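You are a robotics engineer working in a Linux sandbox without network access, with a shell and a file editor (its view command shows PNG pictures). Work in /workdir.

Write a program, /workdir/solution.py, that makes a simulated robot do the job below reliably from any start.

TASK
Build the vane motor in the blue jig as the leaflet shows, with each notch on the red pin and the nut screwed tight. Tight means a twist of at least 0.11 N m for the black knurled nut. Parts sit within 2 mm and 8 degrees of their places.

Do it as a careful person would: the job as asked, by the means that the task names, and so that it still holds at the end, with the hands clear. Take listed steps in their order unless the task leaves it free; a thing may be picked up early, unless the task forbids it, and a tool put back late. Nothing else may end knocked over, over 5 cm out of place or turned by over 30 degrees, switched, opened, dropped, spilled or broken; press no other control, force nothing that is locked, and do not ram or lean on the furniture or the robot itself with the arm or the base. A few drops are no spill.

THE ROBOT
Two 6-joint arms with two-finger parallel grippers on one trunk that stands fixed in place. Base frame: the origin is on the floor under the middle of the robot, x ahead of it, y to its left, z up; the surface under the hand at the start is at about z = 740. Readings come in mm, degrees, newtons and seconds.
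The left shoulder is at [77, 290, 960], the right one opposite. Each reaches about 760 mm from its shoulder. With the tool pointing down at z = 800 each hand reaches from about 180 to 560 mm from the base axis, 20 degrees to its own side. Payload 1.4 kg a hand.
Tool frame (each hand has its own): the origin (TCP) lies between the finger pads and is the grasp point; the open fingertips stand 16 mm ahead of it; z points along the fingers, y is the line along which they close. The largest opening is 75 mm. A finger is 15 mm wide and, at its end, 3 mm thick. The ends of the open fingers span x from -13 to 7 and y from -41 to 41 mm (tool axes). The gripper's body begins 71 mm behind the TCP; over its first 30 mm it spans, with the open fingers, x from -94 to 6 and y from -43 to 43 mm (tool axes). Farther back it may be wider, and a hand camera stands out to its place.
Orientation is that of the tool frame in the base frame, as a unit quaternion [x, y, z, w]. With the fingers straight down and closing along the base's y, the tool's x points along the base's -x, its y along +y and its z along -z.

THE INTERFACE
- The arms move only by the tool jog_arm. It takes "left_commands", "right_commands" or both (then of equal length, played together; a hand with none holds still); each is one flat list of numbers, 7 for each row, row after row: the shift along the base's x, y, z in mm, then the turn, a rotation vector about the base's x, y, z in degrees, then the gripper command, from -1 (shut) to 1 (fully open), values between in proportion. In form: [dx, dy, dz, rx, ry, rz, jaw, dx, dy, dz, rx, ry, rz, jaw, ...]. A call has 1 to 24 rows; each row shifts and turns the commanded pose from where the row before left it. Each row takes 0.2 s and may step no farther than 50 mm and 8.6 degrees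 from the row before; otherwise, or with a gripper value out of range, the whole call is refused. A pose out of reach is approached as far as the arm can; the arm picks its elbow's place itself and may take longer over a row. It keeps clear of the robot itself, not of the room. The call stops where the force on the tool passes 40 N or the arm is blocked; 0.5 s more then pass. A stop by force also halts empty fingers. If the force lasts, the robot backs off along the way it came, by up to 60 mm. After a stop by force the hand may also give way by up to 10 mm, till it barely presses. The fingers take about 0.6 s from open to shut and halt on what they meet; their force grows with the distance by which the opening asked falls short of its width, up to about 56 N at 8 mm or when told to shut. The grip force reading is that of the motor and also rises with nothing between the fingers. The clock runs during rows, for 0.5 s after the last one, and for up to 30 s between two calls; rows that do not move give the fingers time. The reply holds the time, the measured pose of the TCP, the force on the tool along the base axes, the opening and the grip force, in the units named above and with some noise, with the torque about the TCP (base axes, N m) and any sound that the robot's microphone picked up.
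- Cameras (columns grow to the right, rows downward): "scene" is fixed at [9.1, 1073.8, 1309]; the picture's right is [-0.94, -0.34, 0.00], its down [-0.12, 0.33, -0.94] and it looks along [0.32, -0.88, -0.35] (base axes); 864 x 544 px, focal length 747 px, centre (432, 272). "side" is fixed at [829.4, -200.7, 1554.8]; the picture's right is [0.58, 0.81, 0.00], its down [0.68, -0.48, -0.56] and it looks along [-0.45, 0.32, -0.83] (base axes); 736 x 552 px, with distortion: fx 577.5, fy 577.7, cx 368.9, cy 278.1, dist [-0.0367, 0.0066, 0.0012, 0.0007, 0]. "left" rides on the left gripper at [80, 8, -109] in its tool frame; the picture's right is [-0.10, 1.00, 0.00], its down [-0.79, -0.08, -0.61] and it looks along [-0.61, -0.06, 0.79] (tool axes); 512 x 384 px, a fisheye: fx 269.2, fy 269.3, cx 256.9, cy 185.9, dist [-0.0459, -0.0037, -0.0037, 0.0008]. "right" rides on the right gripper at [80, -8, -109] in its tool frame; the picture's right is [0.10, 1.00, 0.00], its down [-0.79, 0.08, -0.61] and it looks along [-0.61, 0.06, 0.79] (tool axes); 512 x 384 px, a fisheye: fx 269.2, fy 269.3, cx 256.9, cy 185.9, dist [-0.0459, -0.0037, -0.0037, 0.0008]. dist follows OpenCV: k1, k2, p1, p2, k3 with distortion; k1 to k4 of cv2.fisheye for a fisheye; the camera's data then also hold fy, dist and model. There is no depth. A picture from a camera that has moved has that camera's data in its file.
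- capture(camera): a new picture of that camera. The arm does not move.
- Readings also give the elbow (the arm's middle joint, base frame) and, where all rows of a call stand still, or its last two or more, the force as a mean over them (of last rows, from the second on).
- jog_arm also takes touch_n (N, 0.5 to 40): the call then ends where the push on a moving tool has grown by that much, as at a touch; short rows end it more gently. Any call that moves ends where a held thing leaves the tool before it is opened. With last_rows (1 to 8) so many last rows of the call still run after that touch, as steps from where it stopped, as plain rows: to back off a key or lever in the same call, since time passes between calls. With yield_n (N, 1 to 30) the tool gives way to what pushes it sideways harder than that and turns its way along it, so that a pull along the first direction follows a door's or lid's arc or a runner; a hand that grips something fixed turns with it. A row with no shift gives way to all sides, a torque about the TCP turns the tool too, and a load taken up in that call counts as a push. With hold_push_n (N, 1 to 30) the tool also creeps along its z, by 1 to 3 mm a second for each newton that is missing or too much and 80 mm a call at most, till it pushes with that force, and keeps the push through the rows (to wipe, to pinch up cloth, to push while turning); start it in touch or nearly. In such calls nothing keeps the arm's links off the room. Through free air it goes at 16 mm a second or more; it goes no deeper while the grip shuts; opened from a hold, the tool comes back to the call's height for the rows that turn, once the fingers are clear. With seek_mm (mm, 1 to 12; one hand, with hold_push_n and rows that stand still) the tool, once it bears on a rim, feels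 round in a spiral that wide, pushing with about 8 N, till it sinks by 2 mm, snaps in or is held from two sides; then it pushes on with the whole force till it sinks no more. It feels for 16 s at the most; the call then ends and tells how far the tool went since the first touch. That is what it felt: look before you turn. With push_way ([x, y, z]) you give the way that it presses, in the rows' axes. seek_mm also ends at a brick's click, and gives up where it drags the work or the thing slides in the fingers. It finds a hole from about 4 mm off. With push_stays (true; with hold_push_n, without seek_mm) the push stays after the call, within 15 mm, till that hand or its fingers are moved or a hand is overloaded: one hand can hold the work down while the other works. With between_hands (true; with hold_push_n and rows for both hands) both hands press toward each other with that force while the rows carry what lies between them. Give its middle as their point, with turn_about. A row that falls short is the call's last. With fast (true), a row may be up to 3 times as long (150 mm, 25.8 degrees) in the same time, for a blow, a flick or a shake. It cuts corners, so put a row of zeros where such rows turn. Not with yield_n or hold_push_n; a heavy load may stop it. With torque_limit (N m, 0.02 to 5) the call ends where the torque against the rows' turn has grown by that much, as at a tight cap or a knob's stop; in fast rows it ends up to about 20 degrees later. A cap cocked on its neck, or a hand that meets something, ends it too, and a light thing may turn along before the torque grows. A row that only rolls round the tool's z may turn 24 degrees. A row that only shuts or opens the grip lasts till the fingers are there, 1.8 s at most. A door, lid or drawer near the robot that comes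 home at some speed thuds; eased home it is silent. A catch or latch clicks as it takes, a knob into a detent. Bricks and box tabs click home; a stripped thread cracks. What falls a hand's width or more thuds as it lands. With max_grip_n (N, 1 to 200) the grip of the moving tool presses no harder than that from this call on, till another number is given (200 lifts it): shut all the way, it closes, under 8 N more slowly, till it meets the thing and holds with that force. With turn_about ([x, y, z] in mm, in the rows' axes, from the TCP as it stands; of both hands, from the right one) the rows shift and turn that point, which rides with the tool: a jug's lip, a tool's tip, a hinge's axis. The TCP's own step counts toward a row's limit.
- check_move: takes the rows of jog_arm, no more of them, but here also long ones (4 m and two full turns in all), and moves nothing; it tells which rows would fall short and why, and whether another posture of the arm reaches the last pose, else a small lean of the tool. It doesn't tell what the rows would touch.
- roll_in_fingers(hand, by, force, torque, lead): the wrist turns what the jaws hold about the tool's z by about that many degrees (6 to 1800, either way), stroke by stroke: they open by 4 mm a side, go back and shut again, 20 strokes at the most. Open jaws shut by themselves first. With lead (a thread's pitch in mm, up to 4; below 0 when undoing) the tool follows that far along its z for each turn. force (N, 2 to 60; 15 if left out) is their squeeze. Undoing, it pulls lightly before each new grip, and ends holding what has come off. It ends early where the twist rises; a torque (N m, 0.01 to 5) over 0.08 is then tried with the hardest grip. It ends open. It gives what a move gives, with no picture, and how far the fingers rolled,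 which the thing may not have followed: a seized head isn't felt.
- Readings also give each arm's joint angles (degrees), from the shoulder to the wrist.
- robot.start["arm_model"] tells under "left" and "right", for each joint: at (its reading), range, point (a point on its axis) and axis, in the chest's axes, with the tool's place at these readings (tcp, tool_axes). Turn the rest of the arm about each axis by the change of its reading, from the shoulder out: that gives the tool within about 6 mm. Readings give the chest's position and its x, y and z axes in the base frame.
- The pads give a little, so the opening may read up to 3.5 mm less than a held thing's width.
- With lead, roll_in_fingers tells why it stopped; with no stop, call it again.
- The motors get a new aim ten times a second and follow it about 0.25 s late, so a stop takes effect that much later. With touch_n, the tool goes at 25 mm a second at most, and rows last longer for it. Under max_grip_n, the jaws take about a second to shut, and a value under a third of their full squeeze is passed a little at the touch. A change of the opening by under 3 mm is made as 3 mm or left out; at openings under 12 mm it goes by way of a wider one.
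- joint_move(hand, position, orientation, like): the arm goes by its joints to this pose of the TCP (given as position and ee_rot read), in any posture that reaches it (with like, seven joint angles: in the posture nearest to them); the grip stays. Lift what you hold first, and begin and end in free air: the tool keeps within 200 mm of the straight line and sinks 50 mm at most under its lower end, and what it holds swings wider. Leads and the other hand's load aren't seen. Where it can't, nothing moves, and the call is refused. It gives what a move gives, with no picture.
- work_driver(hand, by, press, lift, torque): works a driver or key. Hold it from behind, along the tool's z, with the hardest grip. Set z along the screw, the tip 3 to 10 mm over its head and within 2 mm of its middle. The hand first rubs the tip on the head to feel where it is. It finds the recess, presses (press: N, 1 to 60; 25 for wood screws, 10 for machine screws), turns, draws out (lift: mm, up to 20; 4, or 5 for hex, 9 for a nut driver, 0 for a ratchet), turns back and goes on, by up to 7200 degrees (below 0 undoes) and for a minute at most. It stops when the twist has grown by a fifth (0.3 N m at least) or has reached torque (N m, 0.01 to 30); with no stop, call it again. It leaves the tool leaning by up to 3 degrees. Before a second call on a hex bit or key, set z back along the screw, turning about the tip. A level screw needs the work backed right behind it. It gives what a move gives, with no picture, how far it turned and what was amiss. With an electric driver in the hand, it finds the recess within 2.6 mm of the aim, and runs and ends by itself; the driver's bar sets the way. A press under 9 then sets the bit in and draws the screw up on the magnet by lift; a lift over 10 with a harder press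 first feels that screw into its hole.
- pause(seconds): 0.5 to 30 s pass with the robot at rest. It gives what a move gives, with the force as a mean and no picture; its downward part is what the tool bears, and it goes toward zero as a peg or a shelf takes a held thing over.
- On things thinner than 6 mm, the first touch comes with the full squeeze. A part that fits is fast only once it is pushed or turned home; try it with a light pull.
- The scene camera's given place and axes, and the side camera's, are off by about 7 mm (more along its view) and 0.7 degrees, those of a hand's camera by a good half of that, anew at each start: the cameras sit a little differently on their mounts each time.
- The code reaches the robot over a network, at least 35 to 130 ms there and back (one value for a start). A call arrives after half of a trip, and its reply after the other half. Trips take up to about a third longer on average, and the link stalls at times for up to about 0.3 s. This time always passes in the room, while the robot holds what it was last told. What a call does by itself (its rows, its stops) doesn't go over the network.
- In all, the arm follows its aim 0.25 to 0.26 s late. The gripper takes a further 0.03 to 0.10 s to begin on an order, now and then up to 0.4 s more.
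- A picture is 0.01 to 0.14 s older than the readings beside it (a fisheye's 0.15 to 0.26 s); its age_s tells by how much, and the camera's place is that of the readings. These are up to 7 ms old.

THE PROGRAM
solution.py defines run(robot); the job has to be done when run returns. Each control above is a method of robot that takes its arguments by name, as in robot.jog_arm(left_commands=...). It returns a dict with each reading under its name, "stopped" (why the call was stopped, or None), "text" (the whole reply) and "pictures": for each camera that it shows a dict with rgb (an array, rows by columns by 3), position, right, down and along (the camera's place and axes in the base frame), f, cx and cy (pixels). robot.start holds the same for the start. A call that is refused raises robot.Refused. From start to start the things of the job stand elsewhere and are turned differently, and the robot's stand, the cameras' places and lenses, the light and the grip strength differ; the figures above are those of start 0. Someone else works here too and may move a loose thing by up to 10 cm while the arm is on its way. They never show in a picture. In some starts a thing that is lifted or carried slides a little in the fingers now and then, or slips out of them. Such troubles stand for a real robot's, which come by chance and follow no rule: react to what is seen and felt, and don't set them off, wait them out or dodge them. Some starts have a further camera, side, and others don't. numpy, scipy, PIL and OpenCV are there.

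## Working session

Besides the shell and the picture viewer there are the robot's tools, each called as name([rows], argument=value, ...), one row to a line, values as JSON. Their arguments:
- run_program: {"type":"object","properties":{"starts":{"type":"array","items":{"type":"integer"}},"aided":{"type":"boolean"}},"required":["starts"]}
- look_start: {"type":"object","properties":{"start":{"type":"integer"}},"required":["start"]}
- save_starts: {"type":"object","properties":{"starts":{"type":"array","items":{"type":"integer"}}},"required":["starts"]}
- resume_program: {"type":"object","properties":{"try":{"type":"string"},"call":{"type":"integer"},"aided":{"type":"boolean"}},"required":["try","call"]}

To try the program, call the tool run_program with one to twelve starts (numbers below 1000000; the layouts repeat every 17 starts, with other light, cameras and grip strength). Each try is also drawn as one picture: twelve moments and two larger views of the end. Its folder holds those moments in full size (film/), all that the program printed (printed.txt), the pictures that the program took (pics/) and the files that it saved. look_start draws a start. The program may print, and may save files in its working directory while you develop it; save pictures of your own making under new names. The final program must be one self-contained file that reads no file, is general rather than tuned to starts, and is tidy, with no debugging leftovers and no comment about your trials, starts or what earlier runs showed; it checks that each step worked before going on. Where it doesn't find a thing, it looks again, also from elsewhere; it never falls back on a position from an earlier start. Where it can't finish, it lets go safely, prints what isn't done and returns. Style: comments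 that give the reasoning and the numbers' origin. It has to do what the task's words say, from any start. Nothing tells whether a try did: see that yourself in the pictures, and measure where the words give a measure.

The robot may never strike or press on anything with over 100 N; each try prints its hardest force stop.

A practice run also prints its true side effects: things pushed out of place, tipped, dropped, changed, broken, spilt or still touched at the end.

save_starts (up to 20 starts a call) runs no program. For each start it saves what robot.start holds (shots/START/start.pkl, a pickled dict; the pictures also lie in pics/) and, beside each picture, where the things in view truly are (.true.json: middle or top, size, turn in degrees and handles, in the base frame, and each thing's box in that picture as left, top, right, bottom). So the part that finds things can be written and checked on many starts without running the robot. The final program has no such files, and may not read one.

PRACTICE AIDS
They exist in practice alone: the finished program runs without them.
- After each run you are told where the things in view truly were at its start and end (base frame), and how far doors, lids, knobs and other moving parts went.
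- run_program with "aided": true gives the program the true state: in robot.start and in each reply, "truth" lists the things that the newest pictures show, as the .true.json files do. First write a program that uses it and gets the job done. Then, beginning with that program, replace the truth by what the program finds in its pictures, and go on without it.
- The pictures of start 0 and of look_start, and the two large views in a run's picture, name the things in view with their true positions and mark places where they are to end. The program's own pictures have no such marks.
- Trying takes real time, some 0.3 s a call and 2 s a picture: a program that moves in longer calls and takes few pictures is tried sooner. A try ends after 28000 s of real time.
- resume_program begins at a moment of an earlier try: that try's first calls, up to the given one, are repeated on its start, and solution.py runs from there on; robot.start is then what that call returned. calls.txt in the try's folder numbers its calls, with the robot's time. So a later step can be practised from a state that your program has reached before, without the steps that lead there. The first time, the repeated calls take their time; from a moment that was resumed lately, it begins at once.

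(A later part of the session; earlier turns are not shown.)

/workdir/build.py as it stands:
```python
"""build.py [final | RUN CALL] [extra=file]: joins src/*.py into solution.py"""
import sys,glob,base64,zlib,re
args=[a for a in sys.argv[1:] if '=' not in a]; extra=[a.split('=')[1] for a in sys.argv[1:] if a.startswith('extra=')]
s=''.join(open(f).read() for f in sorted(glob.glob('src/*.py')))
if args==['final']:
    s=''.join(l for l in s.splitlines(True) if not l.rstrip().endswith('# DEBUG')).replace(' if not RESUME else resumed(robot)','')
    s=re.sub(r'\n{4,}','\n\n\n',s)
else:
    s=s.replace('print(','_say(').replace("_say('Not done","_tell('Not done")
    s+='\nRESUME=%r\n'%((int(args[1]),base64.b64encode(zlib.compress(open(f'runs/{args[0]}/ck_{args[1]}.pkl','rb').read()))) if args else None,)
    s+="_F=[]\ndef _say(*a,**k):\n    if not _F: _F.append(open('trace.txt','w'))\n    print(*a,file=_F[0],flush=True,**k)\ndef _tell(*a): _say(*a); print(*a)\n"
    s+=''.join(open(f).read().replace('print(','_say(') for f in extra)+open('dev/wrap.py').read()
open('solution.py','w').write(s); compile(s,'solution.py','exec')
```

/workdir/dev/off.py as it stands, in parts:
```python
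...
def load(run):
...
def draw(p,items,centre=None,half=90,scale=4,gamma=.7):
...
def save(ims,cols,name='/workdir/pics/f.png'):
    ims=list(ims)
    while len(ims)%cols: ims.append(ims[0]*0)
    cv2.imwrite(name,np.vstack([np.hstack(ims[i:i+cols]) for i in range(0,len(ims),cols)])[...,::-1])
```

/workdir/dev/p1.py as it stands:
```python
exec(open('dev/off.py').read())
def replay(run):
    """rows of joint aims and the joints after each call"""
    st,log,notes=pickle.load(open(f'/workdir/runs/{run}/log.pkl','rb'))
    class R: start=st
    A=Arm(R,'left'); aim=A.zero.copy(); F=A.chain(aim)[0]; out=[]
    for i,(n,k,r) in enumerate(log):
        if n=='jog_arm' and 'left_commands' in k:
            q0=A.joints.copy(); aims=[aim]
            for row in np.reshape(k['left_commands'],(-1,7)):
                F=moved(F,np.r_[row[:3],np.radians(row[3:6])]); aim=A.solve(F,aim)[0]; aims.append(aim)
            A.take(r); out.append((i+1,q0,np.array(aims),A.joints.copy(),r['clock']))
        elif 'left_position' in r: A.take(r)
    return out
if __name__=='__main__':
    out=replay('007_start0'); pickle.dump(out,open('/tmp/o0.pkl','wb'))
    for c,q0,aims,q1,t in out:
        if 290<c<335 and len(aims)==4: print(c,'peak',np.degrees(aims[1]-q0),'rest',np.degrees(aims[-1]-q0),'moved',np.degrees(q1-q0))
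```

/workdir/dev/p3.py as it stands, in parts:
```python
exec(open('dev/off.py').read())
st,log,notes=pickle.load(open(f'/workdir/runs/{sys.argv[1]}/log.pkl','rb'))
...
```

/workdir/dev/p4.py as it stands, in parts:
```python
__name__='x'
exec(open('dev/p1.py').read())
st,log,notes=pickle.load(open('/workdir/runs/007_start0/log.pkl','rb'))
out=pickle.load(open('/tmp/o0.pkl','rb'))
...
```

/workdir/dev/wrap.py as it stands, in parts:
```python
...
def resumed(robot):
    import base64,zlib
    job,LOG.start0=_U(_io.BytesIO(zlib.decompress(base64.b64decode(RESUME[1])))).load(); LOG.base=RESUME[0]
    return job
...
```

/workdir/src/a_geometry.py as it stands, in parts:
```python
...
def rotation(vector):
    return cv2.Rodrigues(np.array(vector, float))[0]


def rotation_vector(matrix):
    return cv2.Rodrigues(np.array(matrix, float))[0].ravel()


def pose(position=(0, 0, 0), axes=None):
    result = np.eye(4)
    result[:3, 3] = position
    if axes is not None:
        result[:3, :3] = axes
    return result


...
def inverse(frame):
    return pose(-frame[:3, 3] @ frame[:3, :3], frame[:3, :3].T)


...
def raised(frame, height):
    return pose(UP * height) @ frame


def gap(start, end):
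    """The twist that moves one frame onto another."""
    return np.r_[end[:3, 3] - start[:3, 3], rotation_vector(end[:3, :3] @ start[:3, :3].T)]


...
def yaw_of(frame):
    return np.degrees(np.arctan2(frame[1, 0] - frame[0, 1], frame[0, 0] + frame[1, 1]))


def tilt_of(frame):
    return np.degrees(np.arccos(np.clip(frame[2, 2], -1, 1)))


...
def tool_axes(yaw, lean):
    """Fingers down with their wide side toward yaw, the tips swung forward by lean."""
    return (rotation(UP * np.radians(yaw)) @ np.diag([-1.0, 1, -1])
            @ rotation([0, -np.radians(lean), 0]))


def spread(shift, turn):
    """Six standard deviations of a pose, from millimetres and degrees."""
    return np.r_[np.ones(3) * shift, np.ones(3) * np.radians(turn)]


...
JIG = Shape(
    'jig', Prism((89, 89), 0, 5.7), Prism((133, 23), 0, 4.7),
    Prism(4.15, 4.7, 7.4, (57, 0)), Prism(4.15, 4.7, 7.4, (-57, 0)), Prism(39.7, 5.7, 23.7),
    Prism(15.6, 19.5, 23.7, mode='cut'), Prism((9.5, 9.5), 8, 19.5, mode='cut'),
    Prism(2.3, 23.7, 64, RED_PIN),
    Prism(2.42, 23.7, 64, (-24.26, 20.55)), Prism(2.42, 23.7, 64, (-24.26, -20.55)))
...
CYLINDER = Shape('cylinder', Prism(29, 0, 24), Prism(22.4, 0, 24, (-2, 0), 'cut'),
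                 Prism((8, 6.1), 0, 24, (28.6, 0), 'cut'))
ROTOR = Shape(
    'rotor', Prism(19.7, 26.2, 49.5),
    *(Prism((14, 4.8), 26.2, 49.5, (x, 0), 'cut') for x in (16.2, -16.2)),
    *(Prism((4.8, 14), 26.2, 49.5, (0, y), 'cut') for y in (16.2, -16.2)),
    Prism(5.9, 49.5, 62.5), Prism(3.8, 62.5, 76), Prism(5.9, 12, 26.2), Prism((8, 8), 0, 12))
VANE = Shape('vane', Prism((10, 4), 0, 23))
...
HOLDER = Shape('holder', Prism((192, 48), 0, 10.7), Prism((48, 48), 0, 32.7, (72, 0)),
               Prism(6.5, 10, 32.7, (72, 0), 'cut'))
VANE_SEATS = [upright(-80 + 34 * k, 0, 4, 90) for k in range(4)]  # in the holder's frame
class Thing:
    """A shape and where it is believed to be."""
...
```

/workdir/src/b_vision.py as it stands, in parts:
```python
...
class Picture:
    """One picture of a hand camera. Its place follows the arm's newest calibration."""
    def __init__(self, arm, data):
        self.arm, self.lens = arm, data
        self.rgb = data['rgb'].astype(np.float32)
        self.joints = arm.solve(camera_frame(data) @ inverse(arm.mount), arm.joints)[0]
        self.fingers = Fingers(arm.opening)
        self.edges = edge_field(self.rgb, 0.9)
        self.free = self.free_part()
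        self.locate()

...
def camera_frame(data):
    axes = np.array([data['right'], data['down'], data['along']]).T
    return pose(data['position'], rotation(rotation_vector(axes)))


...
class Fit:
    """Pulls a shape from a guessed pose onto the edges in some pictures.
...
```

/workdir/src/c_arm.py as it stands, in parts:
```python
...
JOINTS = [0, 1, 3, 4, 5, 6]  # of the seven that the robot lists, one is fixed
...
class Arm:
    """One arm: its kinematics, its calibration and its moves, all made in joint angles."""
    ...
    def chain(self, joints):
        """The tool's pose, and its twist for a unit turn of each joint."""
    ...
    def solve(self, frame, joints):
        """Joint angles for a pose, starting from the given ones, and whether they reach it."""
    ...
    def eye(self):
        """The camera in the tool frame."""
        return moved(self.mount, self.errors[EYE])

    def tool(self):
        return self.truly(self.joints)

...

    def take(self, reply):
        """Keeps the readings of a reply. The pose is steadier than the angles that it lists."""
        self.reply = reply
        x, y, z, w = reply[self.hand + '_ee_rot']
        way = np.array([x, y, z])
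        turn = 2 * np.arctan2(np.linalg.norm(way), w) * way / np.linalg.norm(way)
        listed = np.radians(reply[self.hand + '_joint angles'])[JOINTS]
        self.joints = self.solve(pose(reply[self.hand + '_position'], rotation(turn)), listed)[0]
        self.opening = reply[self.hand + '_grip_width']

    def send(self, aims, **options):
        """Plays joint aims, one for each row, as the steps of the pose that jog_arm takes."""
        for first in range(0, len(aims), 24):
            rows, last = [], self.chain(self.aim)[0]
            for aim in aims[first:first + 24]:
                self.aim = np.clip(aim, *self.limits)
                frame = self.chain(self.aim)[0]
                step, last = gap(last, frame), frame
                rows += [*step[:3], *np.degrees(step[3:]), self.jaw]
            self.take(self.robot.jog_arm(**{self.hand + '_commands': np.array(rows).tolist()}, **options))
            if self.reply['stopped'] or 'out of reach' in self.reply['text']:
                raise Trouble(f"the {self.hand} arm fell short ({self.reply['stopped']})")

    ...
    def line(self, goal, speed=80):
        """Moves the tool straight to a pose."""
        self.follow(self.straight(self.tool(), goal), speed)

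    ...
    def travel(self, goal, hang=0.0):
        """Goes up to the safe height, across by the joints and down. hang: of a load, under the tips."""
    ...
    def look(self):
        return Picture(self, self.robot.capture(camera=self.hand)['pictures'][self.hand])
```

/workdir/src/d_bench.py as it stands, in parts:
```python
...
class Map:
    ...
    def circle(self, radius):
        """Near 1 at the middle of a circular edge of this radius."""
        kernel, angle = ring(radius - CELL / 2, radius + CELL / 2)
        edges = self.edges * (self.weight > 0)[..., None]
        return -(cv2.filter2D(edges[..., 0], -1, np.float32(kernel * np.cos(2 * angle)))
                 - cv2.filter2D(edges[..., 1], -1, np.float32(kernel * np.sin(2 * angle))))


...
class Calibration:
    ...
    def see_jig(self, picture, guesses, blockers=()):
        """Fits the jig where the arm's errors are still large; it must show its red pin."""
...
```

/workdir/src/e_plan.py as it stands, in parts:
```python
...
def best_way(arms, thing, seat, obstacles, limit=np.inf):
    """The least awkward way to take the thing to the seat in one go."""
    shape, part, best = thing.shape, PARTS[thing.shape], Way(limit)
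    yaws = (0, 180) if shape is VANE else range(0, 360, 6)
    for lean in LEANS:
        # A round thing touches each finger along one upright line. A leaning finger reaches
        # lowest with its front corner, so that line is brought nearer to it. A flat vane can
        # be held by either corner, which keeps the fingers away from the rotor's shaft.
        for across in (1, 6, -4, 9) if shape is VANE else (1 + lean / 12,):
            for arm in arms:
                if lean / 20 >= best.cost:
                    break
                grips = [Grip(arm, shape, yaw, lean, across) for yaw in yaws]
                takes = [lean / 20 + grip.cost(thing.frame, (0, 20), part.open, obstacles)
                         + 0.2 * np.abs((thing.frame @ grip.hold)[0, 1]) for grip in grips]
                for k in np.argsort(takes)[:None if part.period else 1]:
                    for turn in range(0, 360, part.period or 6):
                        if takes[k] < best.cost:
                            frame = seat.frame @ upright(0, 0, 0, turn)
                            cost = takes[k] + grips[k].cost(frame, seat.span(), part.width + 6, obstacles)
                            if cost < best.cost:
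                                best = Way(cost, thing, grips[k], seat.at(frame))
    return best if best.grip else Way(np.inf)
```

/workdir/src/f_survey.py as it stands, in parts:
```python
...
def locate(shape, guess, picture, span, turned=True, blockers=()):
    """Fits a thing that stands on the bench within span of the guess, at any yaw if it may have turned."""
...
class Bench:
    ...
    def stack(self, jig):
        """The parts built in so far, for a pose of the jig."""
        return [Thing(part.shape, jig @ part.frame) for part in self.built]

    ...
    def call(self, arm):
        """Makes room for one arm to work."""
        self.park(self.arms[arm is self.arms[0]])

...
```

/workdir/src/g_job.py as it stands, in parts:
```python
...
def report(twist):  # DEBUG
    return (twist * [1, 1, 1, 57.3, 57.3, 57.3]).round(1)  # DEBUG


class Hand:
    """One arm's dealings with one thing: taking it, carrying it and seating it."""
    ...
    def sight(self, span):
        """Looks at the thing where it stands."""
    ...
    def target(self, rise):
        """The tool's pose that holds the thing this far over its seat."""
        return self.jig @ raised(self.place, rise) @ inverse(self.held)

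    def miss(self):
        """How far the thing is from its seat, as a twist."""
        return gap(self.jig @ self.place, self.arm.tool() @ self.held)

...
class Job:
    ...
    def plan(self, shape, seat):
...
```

```bash
cd /workdir && cat >> dev/off.py <<'E'
import io
def ck(run,n):
    class U(pickle.Unpickler):
        def persistent_load(s,k): return globals().get(k)
    return U(open(f'/workdir/runs/{run}/ck_{n}.pkl','rb')).load()[0]
def pictures_of(run,job,first=0,last=10**6):
    st,log,notes=pickle.load(open(f'/workdir/runs/{run}/log.pkl','rb')); pics={}
    for i,(name,k,r) in enumerate(log):
        if name=='capture':
            if first<=i+1<=last: A=job.arms[k['camera']=='right']; pics[i+1]=Picture(A,r['pictures'][A.hand]); pics[i+1].truth=r.get('truth')
        elif 'left_position' in r and i<last:
            for A in job.arms: A.take(r)
    return log,notes,pics
E
cat > dev/v1.py <<'E'
exec(open('dev/off.py').read())
job=ck('007_start0',455); log,notes,P=pictures_of('007_start0',job,455); B=job.bench
ims=[]; H=B.holder.frame
for c in (457,459,463,475,477):
    p=P[c]; f=locate(HOLDER,H,p,8,False); H=f.frame
    f2=Fit(HOLDER,H,[p],spread(5,3)); print(c,f.frame[:3,3],f2.frame[:3,3],tilt_of(f2.frame))
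    V=[Fit(VANE,H@s,[p],spread(2,.5),blockers=[Thing(HOLDER,H)]) for s in VANE_SEATS]
    print('  ',[((inverse(H)@v.frame)[:3,3],v.count) for v in V])
    if c in(463,475,477): ims.append(draw(p,[(HOLDER,H)]+[(VANE,H@s,[Thing(HOLDER,H)]) for s in VANE_SEATS],(H@VANE_SEATS[1])[:3,3],80,3))
print('tool now',job.arms[0].tool()[:3,3])
jig=B.calibration.jig
for c in (479,540,687):
    p=P[c]; jig=Fit(JIG,jig,[p],spread(3,.7),blockers=B.stack(jig),reach=6).frame
    S=B.stack(jig); r=Fit(ROTOR,S[2].frame,[p],spread([1,1,1],[1,1,4]),blockers=[S[3],Thing(JIG,jig)]); cy=Fit(CYLINDER,S[3].frame,[p],spread([1,1,1],[1,1,4]),blockers=[S[2],Thing(JIG,jig)])
    print(c,'rotor',r.count,r.support,report(gap(S[2].frame,r.frame)),'cyl',cy.count,report(gap(S[3].frame,cy.frame)),'tool',(inverse(jig)@p.tool)[:3,3])
    ims.append(draw(p,[(ROTOR,r.frame,[S[3]]),(CYLINDER,cy.frame,[S[2]])],jig[:3,3]+[0,0,58],80,3))
save(ims,3)
E
python3 dev/v1.py; tail -12 runs/007_start0/trace.txt | cut -c1-120
```

```text
457 [513.71 -58.73 742.37] [513.67 -58.81 742.52] 0.5262105714701937
   [(array([-79.98,   0.17,   4.1 ]), 22), (array([-46.33,  -0.05,   4.2 ]), 35), (array([-12.21,  -0.03,   3.96]), 23), (array([21.82,  0.25,  4.02]), 29)]
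459 [512.36 -58.43 742.14] [512.36 -58.45 742.15] 0.5406313817061672
   [(array([-80.15,  -0.15,   3.86]), 38), (array([-46.38,  -0.31,   4.18]), 46), (array([-12.28,  -0.08,   3.74]), 40), (array([21.9 ,  0.04,  3.62]), 40)]
463 [512.74 -57.58 742.11] [512.74 -57.58 742.11] 0.4627995100586809
   [(array([-80.11,  -0.18,   3.78]), 40), (array([-46.22,  -0.11,   3.94]), 39), (array([-12.1 ,   0.03,   3.39]), 43), (array([22.  ,  0.09,  3.56]), 41)]
475 [512.54 -56.43 743.34] [512.53 -56.44 743.36] 0.5225852696622776
   [(array([-80.43,  -0.08,   3.6 ]), 40), (array([-45.67,  -0.16,   4.  ]), 12), (array([-12.01,  -0.  ,   3.49]), 42), (array([22.12,  1.74,  5.36]), 45)]
477 [512.07 -56.5  743.35] [512.08 -56.51 743.36] 0.6146720418251674
   [(array([-80.36,  -0.18,   3.87]), 38), (array([-46.79,  -0.21,   4.03]), 44), (array([-12.18,  -0.14,   3.71]), 40), (array([22.33,  2.04,  5.29]), 43)]
tool now [494.66 116.58 831.82]
479 rotor 219 0.8883928571428571 [ 0.4 -0.  -0.  -0.2 -0.6 -0.1] cyl 258 [ 0.  -0.8  0.5 -0.7 -0.  -1.3] tool [25.01 -4.98 99.76]
540 rotor 182 0.8235294117647058 [ 0.3 -0.  -0.1 -0.   0.   0. ] cyl 222 [ 0.1 -0.3 -0.1 -0.1 -0.1  0.6] tool [19.54 -0.12 83.89]
687 rotor 182 0.8556149732620321 [ 0.5 -0.1  0.1 -0.3 -0.3 -0.1] cyl 224 [ 0.1 -0.3  0.  -0.3 -0.1  0.5] tool [21.88 -0.32 82.31]
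    wiggle 1.0 [-0.1  3.3 20.5  0.4  0.1  0.1] [2.1, -0.2, 7.0]
    wiggle 1.5 [-0.1  3.5 20.3  0.4  0.2  0.2] [-1.3, -0.1, 5.3]
    wiggle 2.0 [ 0.2  3.9 20.2  0.5  0.3  0.2] [3.6, -2.9, 9.0]
    wiggle 2.6 [ 1.   3.2 17.9  0.3 -0.1  0.7] [2.6, -2.8, 7.1]
  lower 15.8 [ 0.2 -1.1 19.3 -0.2 -0.3 -0.1] [-5.1, 1.7, 1.5]
   held 33 0.32 [0.  0.1 0.  0.1 0.  0.1] total [-1.1  0.1 -1.6  0.5 -0.2  1.2]
    wiggle 1.0 [-0.3  2.3 17.9  0.4  0.2  0.2] [-5.9, -0.2, 4.9]
    wiggle 1.5 [ 0.5  2.7 17.7  0.3 -0.1  0.2] [-1.0, -2.0, 6.4]
    wiggle 2.0 [ 0.5  2.9 17.6  0.3 -0.1  0.3] [-2.7, -1.0, 7.8]
    wiggle 2.6 [ 0.8  2.9 17.5  0.4 -0.2  0.5] [3.0, -3.8, 7.9]
    wiggle 3.3 [ 0.8  3.1 17.4  0.4 -0.3  0.3] [4.8, -4.3, 8.0]
Not done: the vane does not go in
```

View /workdir/pics/f.png

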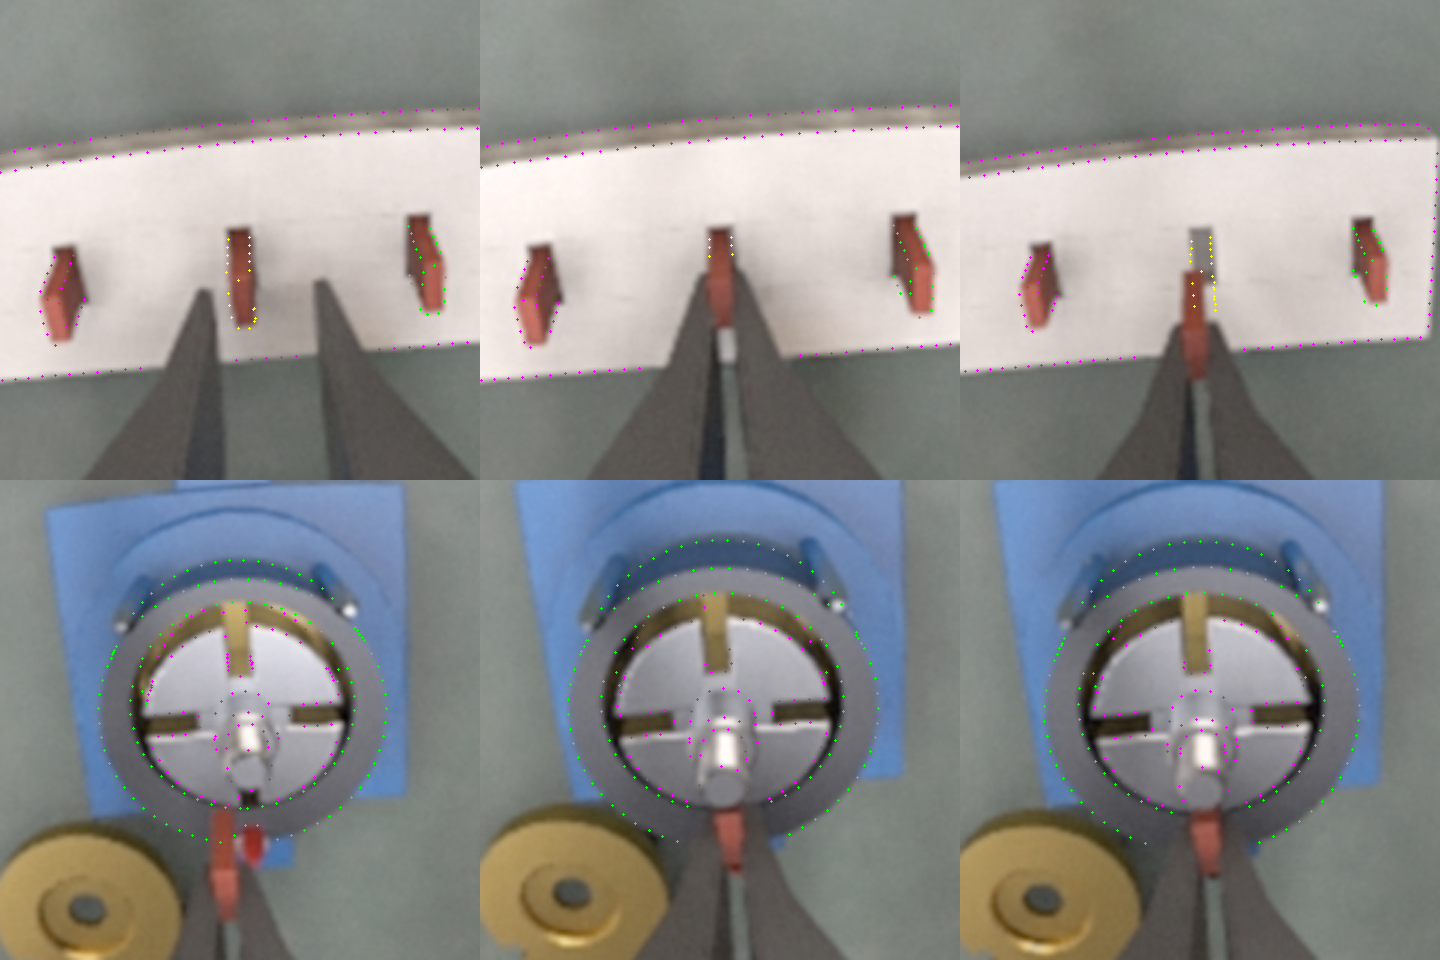

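```bash
cd /workdir && cat > dev/p2.py <<'E'
exec(open('dev/off.py').read())
np.set_printoptions(precision=3)
def reading(r,h):
    x,y,z,w=r[h+'_ee_rot']; v=np.array([x,y,z]); return pose(r[h+'_position'],rotation(2*np.arctan2(np.linalg.norm(v),w)*v/np.linalg.norm(v)))
for run in ('007_start0','007_start5','006_start2','006_start4'):
  st,log,notes=pickle.load(open(f'/workdir/runs/{run}/log.pkl','rb'))
  class R: start=st
  for h in('left','right'):
    A=Arm(R,h); M=[]; last=st; M2=[]
    for i,(n,k,r) in enumerate(log):
        if n=='capture' and k['camera']==h:
            M.append(gap(A.mount,inverse(reading(last,h))@camera_frame(r['pictures'][h])))
            M2.append(gap(A.mount,inverse(A.chain(np.radians(last[h+'_joint angles'])[JOINTS])[0])@camera_frame(r['pictures'][h])))
        elif 'left_position' in r: last=r
    s=[1,1,1,57.3,57.3,57.3]
    print(run,h,len(M),np.median(M,0)*s,'sd',np.std(M,0)*s,'\n     listed',np.median(M2,0)*s,'start',gap(A.mount,inverse(reading(st,h))@camera_frame(st['pictures'][h]))*s)
E
python3 dev/p2.py
```

```text
007_start0 left 105 [ 0.871  0.16   0.006  0.166 -0.039 -0.01 ] sd [0.412 0.313 0.159 0.086 0.086 0.05 ] 
     listed [ 0.764  0.098  0.152  0.153 -0.049 -0.003] start [-0.112 -0.088 -0.36  -0.063  0.109  0.023]
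007_start0 right 8 [-0.156 -0.2   -0.081  0.021 -0.02   0.008] sd [0.194 0.195 0.184 0.054 0.048 0.056] 
     listed [-0.282 -0.122  0.112  0.052  0.006  0.017] start [ 0.223 -0.012  0.025 -0.063 -0.012  0.006]
007_start5 left 24 [ 0.357 -0.434 -0.114 -0.05  -0.006 -0.016] sd [0.435 0.572 0.164 0.061 0.038 0.044] 
     listed [ 0.423 -0.283 -0.015 -0.023 -0.009  0.015] start [ 0.201 -0.192  0.029 -0.029 -0.023 -0.043]
007_start5 right 8 [-0.227 -0.192  0.046 -0.014 -0.006 -0.006] sd [0.223 0.111 0.154 0.029 0.038 0.032] 
     listed [-0.092 -0.202  0.1   -0.021 -0.003  0.047] start [-0.328 -0.088 -0.06  -0.011  0.046  0.08 ]
006_start2 left 4 [ 0.042 -0.059 -0.125  0.043 -0.023  0.021] sd [0.356 0.274 0.211 0.024 0.063 0.047] 
     listed [ 0.089 -0.051  0.006  0.02   0.044 -0.026] start [ 0.115 -0.132  0.139  0.04   0.046 -0.006]
006_start2 right 4 [-0.176 -0.106  0.028  0.01   0.001  0.009] sd [0.103 0.088 0.18  0.01  0.022 0.049] 
     listed [-0.265 -0.059 -0.332 -0.043 -0.039 -0.049] start [-0.231 -0.208 -0.188 -0.063  0.069  0.009]
006_start4 left 4 [ 0.265  0.104  0.05  -0.028 -0.053  0.045] sd [0.22  0.26  0.131 0.046 0.032 0.011] 
     listed [ 0.127 -0.358  0.005  0.007 -0.031  0.022] start [ 0.259  0.217 -0.004  0.013 -0.072  0.064]
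006_start4 right 4 [-0.259 -0.022  0.031 -0.005  0.013  0.007] sd [0.198 0.045 0.181 0.019 0.049 0.07 ] 
     listed [-0.377 -0.128 -0.168 -0.06  -0.069  0.008] start [ 0.012  0.017  0.06  -0.074 -0.035  0.029]
```

```bash
cd /workdir && cat > dev/p2.py <<'E'
exec(open('dev/off.py').read())
np.set_printoptions(precision=3)
def reading(r,h):
    x,y,z,w=r[h+'_ee_rot']; v=np.array([x,y,z]); return pose(r[h+'_position'],rotation(2*np.arctan2(np.linalg.norm(v),w)*v/np.linalg.norm(v)))
st,log,notes=pickle.load(open(f'/workdir/runs/007_start0/log.pkl','rb'))
class R: start=st
h='left';A=Arm(R,h); last=st; prev=st; n0=0
for i,(n,k,r) in enumerate(log):
    if n=='capture' and k['camera']==h:
        T=reading(last,h); g=gap(T@A.mount,camera_frame(r['pictures'][h]))
        n0+=1
        if n0<14 or n0%4==0: print(i+1,T[:3,3].round(),round(yaw_of(T@np.diag([-1,1,-1,1.]))),g*[1,1,1,57.3,57.3,57.3],r['pictures'][h].get('age_s'))
    elif 'left_position' in r: last=r
print({k:v for k,v in st['pictures']['left'].items()}, st['chest position'],st['chest axes'],log[300][2].keys())
E
python3 dev/p2.py
```

```text
3 [250. 180. 951.] 0 [-0.097  0.343  0.135 -0.043  0.042 -0.046] 0.193
5 [371. 160. 937.] -10 [-0.379  0.155  0.212  0.062  0.009 -0.004] 0.167
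7 [450. 140. 929.] -15 [-0.217 -0.058 -0.376  0.099  0.014 -0.003] 0.175
9 [400.  62. 928.] -35 [0.062 0.249 0.069 0.085 0.109 0.02 ] 0.18
11 [498. 102. 872.] -137 [ 0.899 -0.957 -0.044  0.295 -0.037  0.017] 0.175
13 [418. 132. 876.] -32 [-0.253  0.243 -0.321  0.161  0.058 -0.086] 0.171
15 [488.  89. 868.] 13 [ 0.056 -0.1    0.105 -0.018 -0.013  0.076] 0.179
17 [501.  90. 872.] 88 [-0.328 -1.187 -0.063  0.074 -0.261  0.018] 0.193
37 [330. -10. 854.] -2 [ 0.334 -0.326  0.016  0.042  0.008  0.027] 0.193
39 [327. -17. 772.] -2 [ 0.015 -0.172 -0.206 -0.018  0.042  0.01 ] 0.183
42 [328. -21. 760.] -2 [-0.221 -0.01   0.133 -0.043 -0.005 -0.03 ] 0.177
54 [328. -19. 760.] -2 [-0.032 -0.244 -0.067  0.05   0.007 -0.083] 0.17
56 [328. -19. 777.] -2 [ 0.045  0.038 -0.101 -0.074  0.072  0.047] 0.198
66 [496.  91. 785.] 82 [-0.117 -0.985 -0.177 -0.025 -0.192  0.01 ] 0.182
110 [498.  90. 789.] 82 [-0.289 -0.798  0.305  0.02  -0.155 -0.063] 0.172
131 [450. 222. 775.] 68 [-0.386 -1.017 -0.186  0.031 -0.194 -0.005] 0.196
140 [498. 100. 830.] 70 [-0.073 -0.77  -0.13   0.049 -0.201  0.116] 0.198
161 [499.  95. 828.] 70 [-0.256 -0.664  0.469 -0.061 -0.112  0.094] 0.197
177 [319. 135. 854.] -6 [-0.225  0.128 -0.062  0.061 -0.036  0.036] 0.175
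188 [316. 133. 807.] -7 [-0.016 -0.326 -0.08   0.066 -0.026  0.021] 0.199
214 [498.  91. 832.] 82 [-0.489 -1.187  0.074 -0.034 -0.108 -0.049] 0.193
245 [496.  89. 830.] 82 [-0.157 -0.821 -0.05   0.019 -0.217  0.006] 0.171
272 [498.  90. 862.] 82 [-0.07  -1.029  0.226  0.016 -0.162  0.018] 0.183
301 [396.  61. 770.] -132 [ 1.07  -0.731  0.278  0.248 -0.017  0.01 ] 0.19
326 [500.  94. 859.] 70 [-0.443 -0.71   0.068 -0.015 -0.079 -0.044] 0.173
371 [499.  95. 837.] 70 [-0.72  -0.795 -0.198  0.016 -0.156 -0.04 ] 0.197
407 [501.  91. 836.] 70 [-0.059 -0.725 -0.206  0.022 -0.146  0.097] 0.185
442 [498.  92. 839.] 70 [-0.311 -0.749  0.032 -0.014 -0.23   0.02 ] 0.169
459 [474. -51. 800.] 76 [-0.7   -1.034  0.086  0.045 -0.226  0.074] 0.175
479 [503. 116. 841.] 88 [ 0.006 -0.995  0.103  0.079 -0.197  0.073] 0.183
514 [497. 113. 828.] 89 [-0.686 -1.047  0.071  0.008 -0.256 -0.025] 0.169
548 [497. 113. 830.] 88 [-0.281 -0.744  0.143 -0.017 -0.256  0.034] 0.191
574 [498. 112. 826.] 88 [-0.405 -1.24  -0.273  0.061 -0.139 -0.045] 0.178
615 [500. 113. 832.] 89 [-0.192 -1.192 -0.007 -0.002 -0.198  0.018] 0.171
644 [498. 112. 827.] 89 [-0.332 -0.99   0.253  0.006 -0.157  0.047] 0.195
681 [498. 114. 826.] 89 [-0.156 -1.061  0.049  0.018 -0.192 -0.001] 0.186
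{'position': array([ 224.1,  146.6, 1092.6]), 'right': array([0.099, 0.995, 0.   ]), 'down': array([ 0.781, -0.078,  0.62 ]), 'along': array([ 0.617, -0.061, -0.785]), 'f': 269.2, 'cx': 256.9, 'cy': 185.9, 'fy': 269.3, 'dist': array([-0.046, -0.004, -0.004,  0.001]), 'model': 'fisheye', 'age_s': 0.172} [-0.1, -0.1, 960.1] [[1.0, 0.0, 0.0], [0.0, 1.0, 0.0], [0.0, 0.0, 1.0]] dict_keys(['stopped', 'text', 'taken', 'truth', 'pictures'])
```

```bash
cd /workdir && python3 - <<'E'
s=open('src/c_arm.py').read()
old=s[s.index('    def take(self, reply):'):s.index('    def send(self')]
new='''    def take(self, reply):
        """Keeps the readings of a reply: the angles, good to 0.06 degrees, refined by the pose."""
        self.reply = reply
        x, y, z, w = reply[self.hand + '_ee_rot']
        way = np.array([x, y, z])
        turn = 2 * np.arctan2(np.linalg.norm(way), w) * way / np.linalg.norm(way)
        listed = np.radians(reply[self.hand + '_joint angles'])[JOINTS]
        tool, slopes = self.chain(listed)
        weight = np.radians(0.06) / spread(0.15, 0.06)
        error = gap(tool, pose(reply[self.hand + '_position'], rotation(turn))) * weight
        slopes = slopes * weight[:, None]
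        self.joints = listed + np.linalg.solve(slopes.T @ slopes + np.eye(6), slopes.T @ error)
        self.opening = reply[self.hand + '_grip_width']

'''
s=s.replace(old,new)
open('src/c_arm.py','w').write(s)
s=open('src/b_vision.py').read()
s=s.replace("self.joints = arm.solve(camera_frame(data) @ inverse(arm.mount), arm.joints)[0]","self.joints = arm.joints")
open('src/b_vision.py','w').write(s)
s=open('src/e_plan.py').read()
s=s.replace("(1, 6, -4, 9) if shape is VANE","(3, -3) if shape is VANE")
open('src/e_plan.py','w').write(s)
E
cat > dev/x2.py <<'E'

def quat(R):
    v=rotation_vector(R); a=np.linalg.norm(v); return [*map(float,v/a*np.sin(a/2)),float(np.cos(a/2))]
def run(robot):
    job=resumed(robot); B=job.bench; jig=B.calibration.jig
    way=job.plan(VANE,None); h=Hand(B,way); A=h.arm
    print('way',A.hand,way.grip.lean,way.cost,(inverse(jig)@way.seat.frame)[:3,3],inverse(way.grip.hold)[:3,3])
    h.see_held=lambda p:None
    grip=A.grip
    def grip2(o):
        grip(o); h.sight(3); h.at=inverse(A.tool())@h.thing.frame
    A.grip=grip2; h.take(); A.grip=grip; h.held=h.at; h.held[1,3]=0
    print('held',report(gap(inverse(way.grip.hold),h.held)))
    h.place=inverse(h.jig)@way.seat.frame; slot=inverse(B.built[2].frame)@h.place
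    def see():
        p=A.look(); h.see_jig(p); S=B.stack(h.jig)
        f=Fit(ROTOR,S[2].frame,[p],spread([1,1,.3],[.2,.2,4]),blockers=[S[3],Thing(VANE,p.tool@h.held)])
        print('   rotor',f.count,round(f.support,2),report(gap(S[2].frame,f.frame))); h.place=inverse(h.jig)@f.frame@slot
        print('   miss',report(h.miss()))
    A.travel(h.target(40),14); see()
    for off in ((0,0),(1.5,0),(0,-1.5),(-2,2),(-1,-2.5),(2.5,2.5)):
        A.line(pose((*off,0))@h.target(27),30); see()
        t=A.reply['clock']
        A.take(robot.jog_arm(**{A.hand+'_commands':[0,0,0,0,0,0,A.jaw]*2},hold_push_n=3,seek_mm=5,push_way=[0,0,-1]))
        print(off,'took',A.reply['clock']-t,A.reply['stopped'],[l for l in A.reply['text'].split('\n') if not l.startswith(('left_','right_','chest','clock'))]); see()
        q=A.chain(A.joints)[0]
        A.take(robot.jog_arm(**{A.hand+'_commands':[0,0,6,0,0,0,A.jaw]*5+[0,0,0,0,0,0,A.jaw]*2}))
        print('   up',report(gap(q,A.chain(A.joints)[0])))
        q=raised(A.chain(A.joints)[0],5); t=A.reply['clock']
        A.take(robot.joint_move(hand=A.hand,position=q[:3,3].tolist(),orientation=quat(q[:3,:3]),like=A.reply[A.hand+'_joint angles']))
        A.aim=A.solve(q,A.joints)[0]
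        print('   joint_move',A.reply['clock']-t,report(gap(q,A.chain(A.joints)[0])),np.degrees(A.joints-A.aim).round(2))
E
python3 build.py 007_start0 455 extra=dev/x2.py
```

```text
(no output)
```

resume_program(try="007_start0", call=455, aided=true)

```text
start 0: the program ran to its end; ended at 796 s after 63 calls; force stops 0; side effects: vm vane2 is still touched; picture: runs/010_start0/film.png
truly, at the start (base frame, mm): ball bearing middle [503.0, -141.0, 744.0], turned -51.0 degrees; bronze end plate middle [451.0, 224.0, 745.0], turned -91.0 degrees; ball bearing middle [331.0, -7.0, 744.0], turned 112.0 degrees; bronze end plate middle [552.0, 177.0, 745.0], turned -141.0 degrees; dark motor cylinder middle [399.0, 74.0, 752.0], turned 69.0 degrees; slotted rotor middle [322.0, 137.0, 778.0], turned -178.0 degrees; fibre vane middle [543.0, -56.0, 755.0], turned -102.0 degrees; fibre vane middle [510.0, -49.0, 755.0], turned -102.0 degrees; fibre vane middle [477.0, -42.0, 755.0], turned -102.0 degrees; fibre vane middle [443.0, -35.0, 755.0], turned -102.0 degrees; black knurled nut middle [581.0, -177.0, 748.0], turned 7.0 degrees; nylon parts holder middle [522.0, -52.0, 756.0], turned 78.0 degrees; yellow-taped bundle middle [185.0, -480.0, 758.0], turned -179.0 degrees; fine P400 sanding disc middle [590.0, 373.0, 761.0], turned 115.0 degrees; red-taped bundle middle [115.0, -480.0, 758.0], turned -180.0 degrees
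truly, at the end (base frame, mm): ball bearing middle [503.0, -141.0, 744.0], turned -51.0 degrees; bronze end plate middle [500.0, 100.0, 769.0], turned -89.0 degrees; ball bearing middle [500.0, 100.0, 765.0], turned -166.0 degrees; bronze end plate middle [552.0, 177.0, 745.0], turned -141.0 degrees; dark motor cylinder middle [500.0, 100.0, 786.0], turned -90.0 degrees; slotted rotor middle [500.0, 100.0, 786.0], turned -89.0 degrees; fibre vane middle [539.0, -55.0, 755.0], turned -102.0 degrees; fibre vane middle [506.0, -49.0, 755.0], turned -102.0 degrees; fibre vane middle [484.0, 111.0, 811.0], turned -90.0 degrees; fibre vane middle [439.0, -35.0, 755.0], turned -102.0 degrees; black knurled nut middle [581.0, -177.0, 748.0], turned 7.0 degrees; nylon parts holder middle [518.0, -51.0, 756.0], turned 78.0 degrees; leaflet middle [738.0, 61.0, 873.0], turned -90.0 degrees; yellow-taped bundle middle [185.0, -480.0, 758.0], turned -179.0 degrees; red-taped bundle middle [115.0, -480.0, 758.0], turned -180.0 degrees; fine P400 sanding disc middle [590.0, 373.0, 761.0], turned 115.0 degrees
truly, parts that move: brown tube carton left bottom flap turns from 90 (shut) to 0 (open) degrees: 0 at the start, 0 to 0 on the way, 0 at the end
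calls 63 cpu 9
```

```bash
cd /workdir; grep -v '   jig' runs/010_start0/trace.txt | cut -c1-330
```

```text
way left 0 1.7946937487852825 [14.49073771  0.21367395 34.29149082] [ 3.  0. 30.]
   sight 358 0.95 [ 2.5 -5.9  3.9  0.   0.  -0.5] z 747.9
   sight 543 0.98 [-5.9  1.7 -1.3  0.   0.   0.3] z 746.6
      settle 4 [ 0.83 -0.05 -1.59  0.07 -0.61 -0.24] [-0.1 -0.4  0.1 -0.1 -0.3 -0.3]
   sight 543 0.97 [-0.3  0.1 -0.3  0.   0.   0.1] z 746.3
      settle 10 [ 3.37 -1.87  2.29  0.62  0.69 -0.27] [ 0.   0.   0.  -0.1 -0.1 -0.3]
   sight 542 0.97 [-2.8  2.4  0.9  0.   0.   0.4] z 747.2
   gripped 2.9 55.9 [ 1.1  0.  -2.2 -0.8 -0.5  0.3]
held [-0.5  0.  -2.9 -0.8 -0.6  0. ]
   rotor 189 0.82 [ 0.2  0.  -0.   0.  -0.  -0.2]
   miss [-1.1  0.7 38.5 -0.3  0.   0.2]
   rotor 184 0.81 [ 0.1  0.2  0.  -0.  -0.  -0.1]
   miss [-0.9  1.1 26.3 -0.2  0.1  0.1]
(0, 0) took 18.299999999999955 None ["left joints allow a turn about the tool's z of: [230.0, -10.0]", 'the left tool went since the first touch: [-0.6, -0.5, -0.6]']
   rotor 177 0.84 [ 0.3 -0.3  0.1  0.   0.  -0.8]
   miss [ 0.4 -0.6 13.7 -2.2 -2.2 -0.5]
   up [-1.5  3.5  7.4  0.4  1.1  0.2]
   joint_move 0.8000000000000682 [ 1.1 -1.5 -4.5 -0.3 -0.3  0. ] [ 0.06  0.38  0.5  -1.24 -0.23  0.09]
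   rotor 196 0.82 [ 0.   0.3  0.1 -0.  -0.   0.1]
   miss [ 1.8  3.7 24.9  0.1  0.5 -0.6]
(1.5, 0) took 17.899999999999977 None ["left joints allow a turn about the tool's z of: [230.0, -10.0]", 'the left tool went since the first touch: [-0.1, -0.5, 0.0]']
   rotor 185 0.84 [ 0.1  0.1  0.   0.  -0.   0.2]
   miss [ 5.4  2.5 23.9  0.1 -2.7  0. ]
   up [-20.5   2.5   1.9   1.6   4.5  -0.3]
   joint_move 0.7999999999999545 [-1.8  0.9 -4.6  0.2  0.4  0. ] [-0.01  0.3   0.53 -0.39  0.05 -0.  ]
   rotor 172 0.83 [0.1 0.  0.1 0.  0.  0.2]
   miss [-1.8 -3.4 25.   0.2  0.2 -0.2]
(0, -1.5) took 17.899999999999977 None ["left joints allow a turn about the tool's z of: [230.0, 0.0]", 'the left tool went since the first touch: [0.0, -0.2, 0.1]']
   rotor 167 0.76 [ 0.1 -0.1  0.1  0.  -0.  -0.2]
   miss [ 0.  -3.2 23.1  0.8 -2.2  1.6]
   up [-14.4  -6.4   6.3   0.1   2.9  -1.2]
   joint_move 0.7999999999999545 [-1.   1.1 -4.3  0.2  0.2  0. ] [-0.05  0.24  0.56 -0.53  0.11 -0.03]
   rotor 175 0.81 [ 0.2  0.   0.1  0.  -0.  -0.1]
   miss [-4.8 -3.5 26.3 -0.   0.3 -1. ]
(-2, 2) took 18.200000000000045 None ["left joints allow a turn about the tool's z of: [230.0, 0.0]", 'the left tool went since the first touch: [-0.2, -0.3, 0.1]']
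   rotor 166 0.61 [-1.2 -1.7 -0.1  0.  -0.  -0.8]
   miss [ 0.6 -3.7 22.8 -0.1 -3.7  1.3]
   up [-15.5  -7.4   5.3   0.4   3.   -1.1]
   joint_move 0.7999999999999545 [-0.8  1.2 -3.9  0.2  0.3  0.1] [-0.09  0.34  0.29 -0.27  0.02 -0.01]
   rotor 167 0.79 [ 0.4 -0.   0.   0.  -0.   0.6]
   miss [-8.4 -6.3 26.8  0.6  2.5 -2.1]
(-1, -2.5) took 18.100000000000023 None ["left joints allow a turn about the tool's z of: [230.0, -10.0]", 'the left tool went since the first touch: [0.4, 0.0, -0.1]']
   rotor 153 0.51 [-0.6 -1.7 -0.1  0.  -0.1 -0.1]
   miss [-6.8 -7.  25.8  0.2 -0.8 -0.1]
   up [-14.5  -4.2   4.    0.7   2.7  -1. ]
   joint_move 0.7999999999999545 [-1.2  1.4 -4.6  0.2  0.4 -0. ] [-0.08  0.36  0.42 -0.35  0.09 -0.09]
   rotor 175 0.78 [ 0.2  0.1  0.1  0.  -0.   0.2]
   miss [ 2.1 -2.3 27.9 -0.1  0.8 -0.4]
(2.5, 2.5) took 18.5 None ["left joints allow a turn about the tool's z of: [230.0, -10.0]", 'the left tool went since the first touch: [-0.1, -0.6, 0.0]']
   rotor 172 0.76 [ 0.3  0.   0.1  0.  -0.  -0.2]
   miss [ 8.6 -4.8 23.4 -1.  -2.9  1.3]
   up [-20.7   1.3   1.7   1.8   4.4  -0.6]
   joint_move 0.8000000000000682 [-1.4  1.2 -4.9  0.2  0.4  0. ] [-0.07  0.36  0.49 -0.41  0.05 -0.03]
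```

```bash
cd /workdir && cat >> dev/off.py <<'E'
def scatter(x,y,title,xr,yr,c=None,size=(400,330)):
    im=np.full((size[1],size[0],3),255,np.uint8); P=lambda a,b:(int((a-xr[0])/(xr[1]-xr[0])*size[0]),int((yr[1]-b)/(yr[1]-yr[0])*size[1]))
    for v in np.arange(np.ceil(xr[0]),xr[1]): cv2.line(im,P(v,yr[0]),P(v,yr[1]),(220,)*3 if v else (120,)*3)
    for v in np.arange(np.ceil(yr[0]*2)/2,yr[1],.5): cv2.line(im,P(xr[0],v),P(xr[1],v),(220,)*3 if v else (120,)*3)
    for i,(a,b) in enumerate(zip(x,y)):
        t=0.5 if c is None else float(np.clip(c[i],0,1)); cv2.circle(im,P(a,b),2,(int(255*t),int(160*(1-abs(2*t-1))),int(255*(1-t))),-1)
    cv2.putText(im,title,(4,14),0,.5,(0,0,0),1); cv2.rectangle(im,(0,0),(size[0]-1,size[1]-1),(0,0,0)); return im
E
cat > dev/p5.py <<'E'
__name__='x'
exec(open('dev/p1.py').read())
out=replay('007_start0')+replay('007_start5')
D=np.degrees([(a[1]-q0,a[-1]-q0,q1-q0,a[0]-q0) for c,q0,a,q1,t in out if len(a)==4 and np.abs(a[2]-a[3]).max()<1e-4 and np.abs(a[1]-a[2]).max()>1e-4])
print(D.shape)
save([scatter(D[:,0,j],D[:,2,j],'J%d peak->moved, colour rest'%j,(-3.5,3.5),(-1.3,1.3),(D[:,1,j]-np.median(D[:,1,j]))/1.0+.5) for j in range(6)],3)
for j in range(6):
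    M=np.c_[D[:,0],D[:,1,j],np.ones(len(D))]; k=np.linalg.lstsq(M,D[:,2,j],rcond=None)[0]; print(j,k,(D[:,2,j]-M@k).std())
E
python3 dev/p5.py
```

```text
(491, 4, 6)
0 [ 0.15  0.03 -0.04  0.01 -0.07 -0.03  0.3  -0.02] 0.11406012753853517
1 [-0.01  0.03  0.06 -0.   -0.01  0.01  0.01  0.01] 0.09331940587805962
2 [ 0.03 -0.02  0.05  0.02  0.02 -0.    0.03  0.  ] 0.2544528341852906
3 [-0.01 -0.04  0.16  0.2  -0.02 -0.03  0.19  0.17] 0.2515474848963751
4 [-0.02 -0.06  0.03 -0.01  0.28  0.01 -0.13  0.  ] 0.10556408968607722
5 [-0.03  0.   -0.03 -0.   -0.01  0.32 -0.13  0.01] 0.11591250192455659
```

View /workdir/pics/f.png

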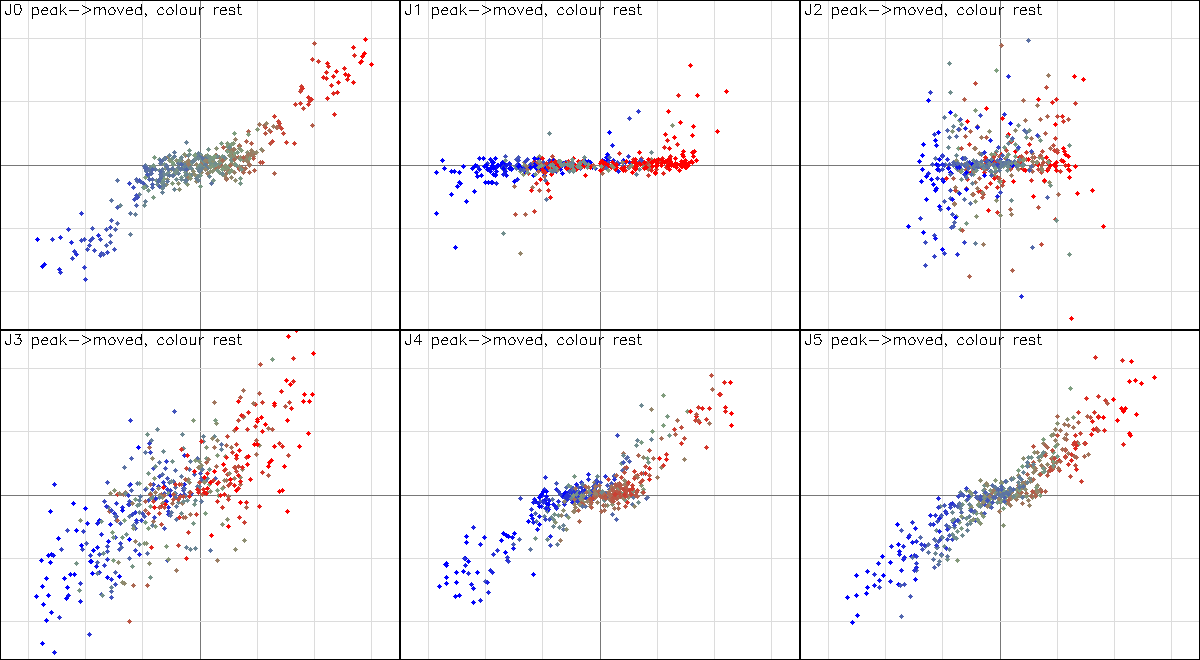

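```bash
cd /workdir && cat > dev/x3.py <<'E'

def run(robot):
    job=resumed(robot); B=job.bench; A=job.arms[0]; B.call(A); jig=B.calibration.jig
    goal=pose(jig[:3,3]+[0,8,108],tool_axes(75,0))
    A.travel(goal); q=A.aim.copy(); r=np.radians; T0=A.chain(q)[0]
    def show(tag):
        print(tag,np.degrees(A.joints-q).round(2),report(gap(T0,A.chain(A.joints)[0])),A.reply['left_ft_force'],A.reply['left_ft_torque'])
    e=np.eye(6)*r(1)
    for k in range(5): A.send([q]); show('still')
    for k in range(6): A.send([q+e[5]*.01*(-1)**k]); show('tiny')
    for k in range(6): A.send([q+e[5]*2,q,q]); show('roll')
    for k in range(6): A.send([q+e[3]*1,q,q]); show('pitch')
    for k in range(6): A.send([q+e[1]*1,q,q]); show('shoulder')
    for k in range(14): A.send([q+e[3]*.15*k]); show('pitch ramp %.2f'%(.15*k))
    for k in range(14): A.send([q+e[2]*.15*k]); show('elbow ramp %.2f'%(.15*k))
E
python3 build.py 007_start0 34 extra=dev/x3.py
```

```text
(no output)
```

resume_program(try="007_start0", call=34, aided=true)

```text
start 0: the program ran to its end; ended at 122 s after 59 calls; force stops 0; side effects: none; picture: runs/011_start0/film.png
truly, at the start (base frame, mm): ball bearing middle [503.0, -141.0, 744.0], turned -51.0 degrees; bronze end plate middle [451.0, 224.0, 745.0], turned -91.0 degrees; ball bearing middle [331.0, -7.0, 744.0], turned 112.0 degrees; bronze end plate middle [552.0, 177.0, 745.0], turned -141.0 degrees; dark motor cylinder middle [399.0, 74.0, 752.0], turned 69.0 degrees; slotted rotor middle [322.0, 137.0, 778.0], turned -178.0 degrees; fibre vane middle [543.0, -56.0, 755.0], turned -102.0 degrees; fibre vane middle [510.0, -49.0, 755.0], turned -102.0 degrees; fibre vane middle [477.0, -42.0, 755.0], turned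 -102.0 degrees; fibre vane middle [443.0, -35.0, 755.0], turned -102.0 degrees; black knurled nut middle [581.0, -177.0, 748.0], turned 7.0 degrees; nylon parts holder middle [522.0, -52.0, 756.0], turned 78.0 degrees; yellow-taped bundle middle [185.0, -480.0, 758.0], turned -179.0 degrees; fine P400 sanding disc middle [590.0, 373.0, 761.0], turned 115.0 degrees; red-taped bundle middle [115.0, -480.0, 758.0], turned -180.0 degrees
truly, at the end (base frame, mm): ball bearing middle [503.0, -141.0, 744.0], turned -51.0 degrees; bronze end plate middle [451.0, 224.0, 745.0], turned -91.0 degrees; ball bearing middle [331.0, -7.0, 744.0], turned 112.0 degrees; bronze end plate middle [552.0, 177.0, 745.0], turned -141.0 degrees; dark motor cylinder middle [399.0, 74.0, 752.0], turned 69.0 degrees; slotted rotor middle [322.0, 137.0, 778.0], turned -178.0 degrees; fibre vane middle [543.0, -56.0, 755.0], turned -102.0 degrees; fibre vane middle [510.0, -49.0, 755.0], turned -102.0 degrees; fibre vane middle [477.0, -42.0, 755.0], turned -102.0 degrees; fibre vane middle [443.0, -35.0, 755.0], turned -102.0 degrees; black knurled nut middle [581.0, -177.0, 748.0], turned 7.0 degrees; nylon parts holder middle [522.0, -52.0, 756.0], turned 78.0 degrees; leaflet middle [738.0, 61.0, 873.0], turned -90.0 degrees; yellow-taped bundle middle [185.0, -480.0, 758.0], turned -179.0 degrees; red-taped bundle middle [115.0, -480.0, 758.0], turned -180.0 degrees; fine P400 sanding disc middle [590.0, 373.0, 761.0], turned 115.0 degrees
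truly, parts that move: brown tube carton left bottom flap turns from 90 (shut) to 0 (open) degrees: 0 at the start, 0 to 0 on the way, 0 at the end
calls 59 cpu 0
```

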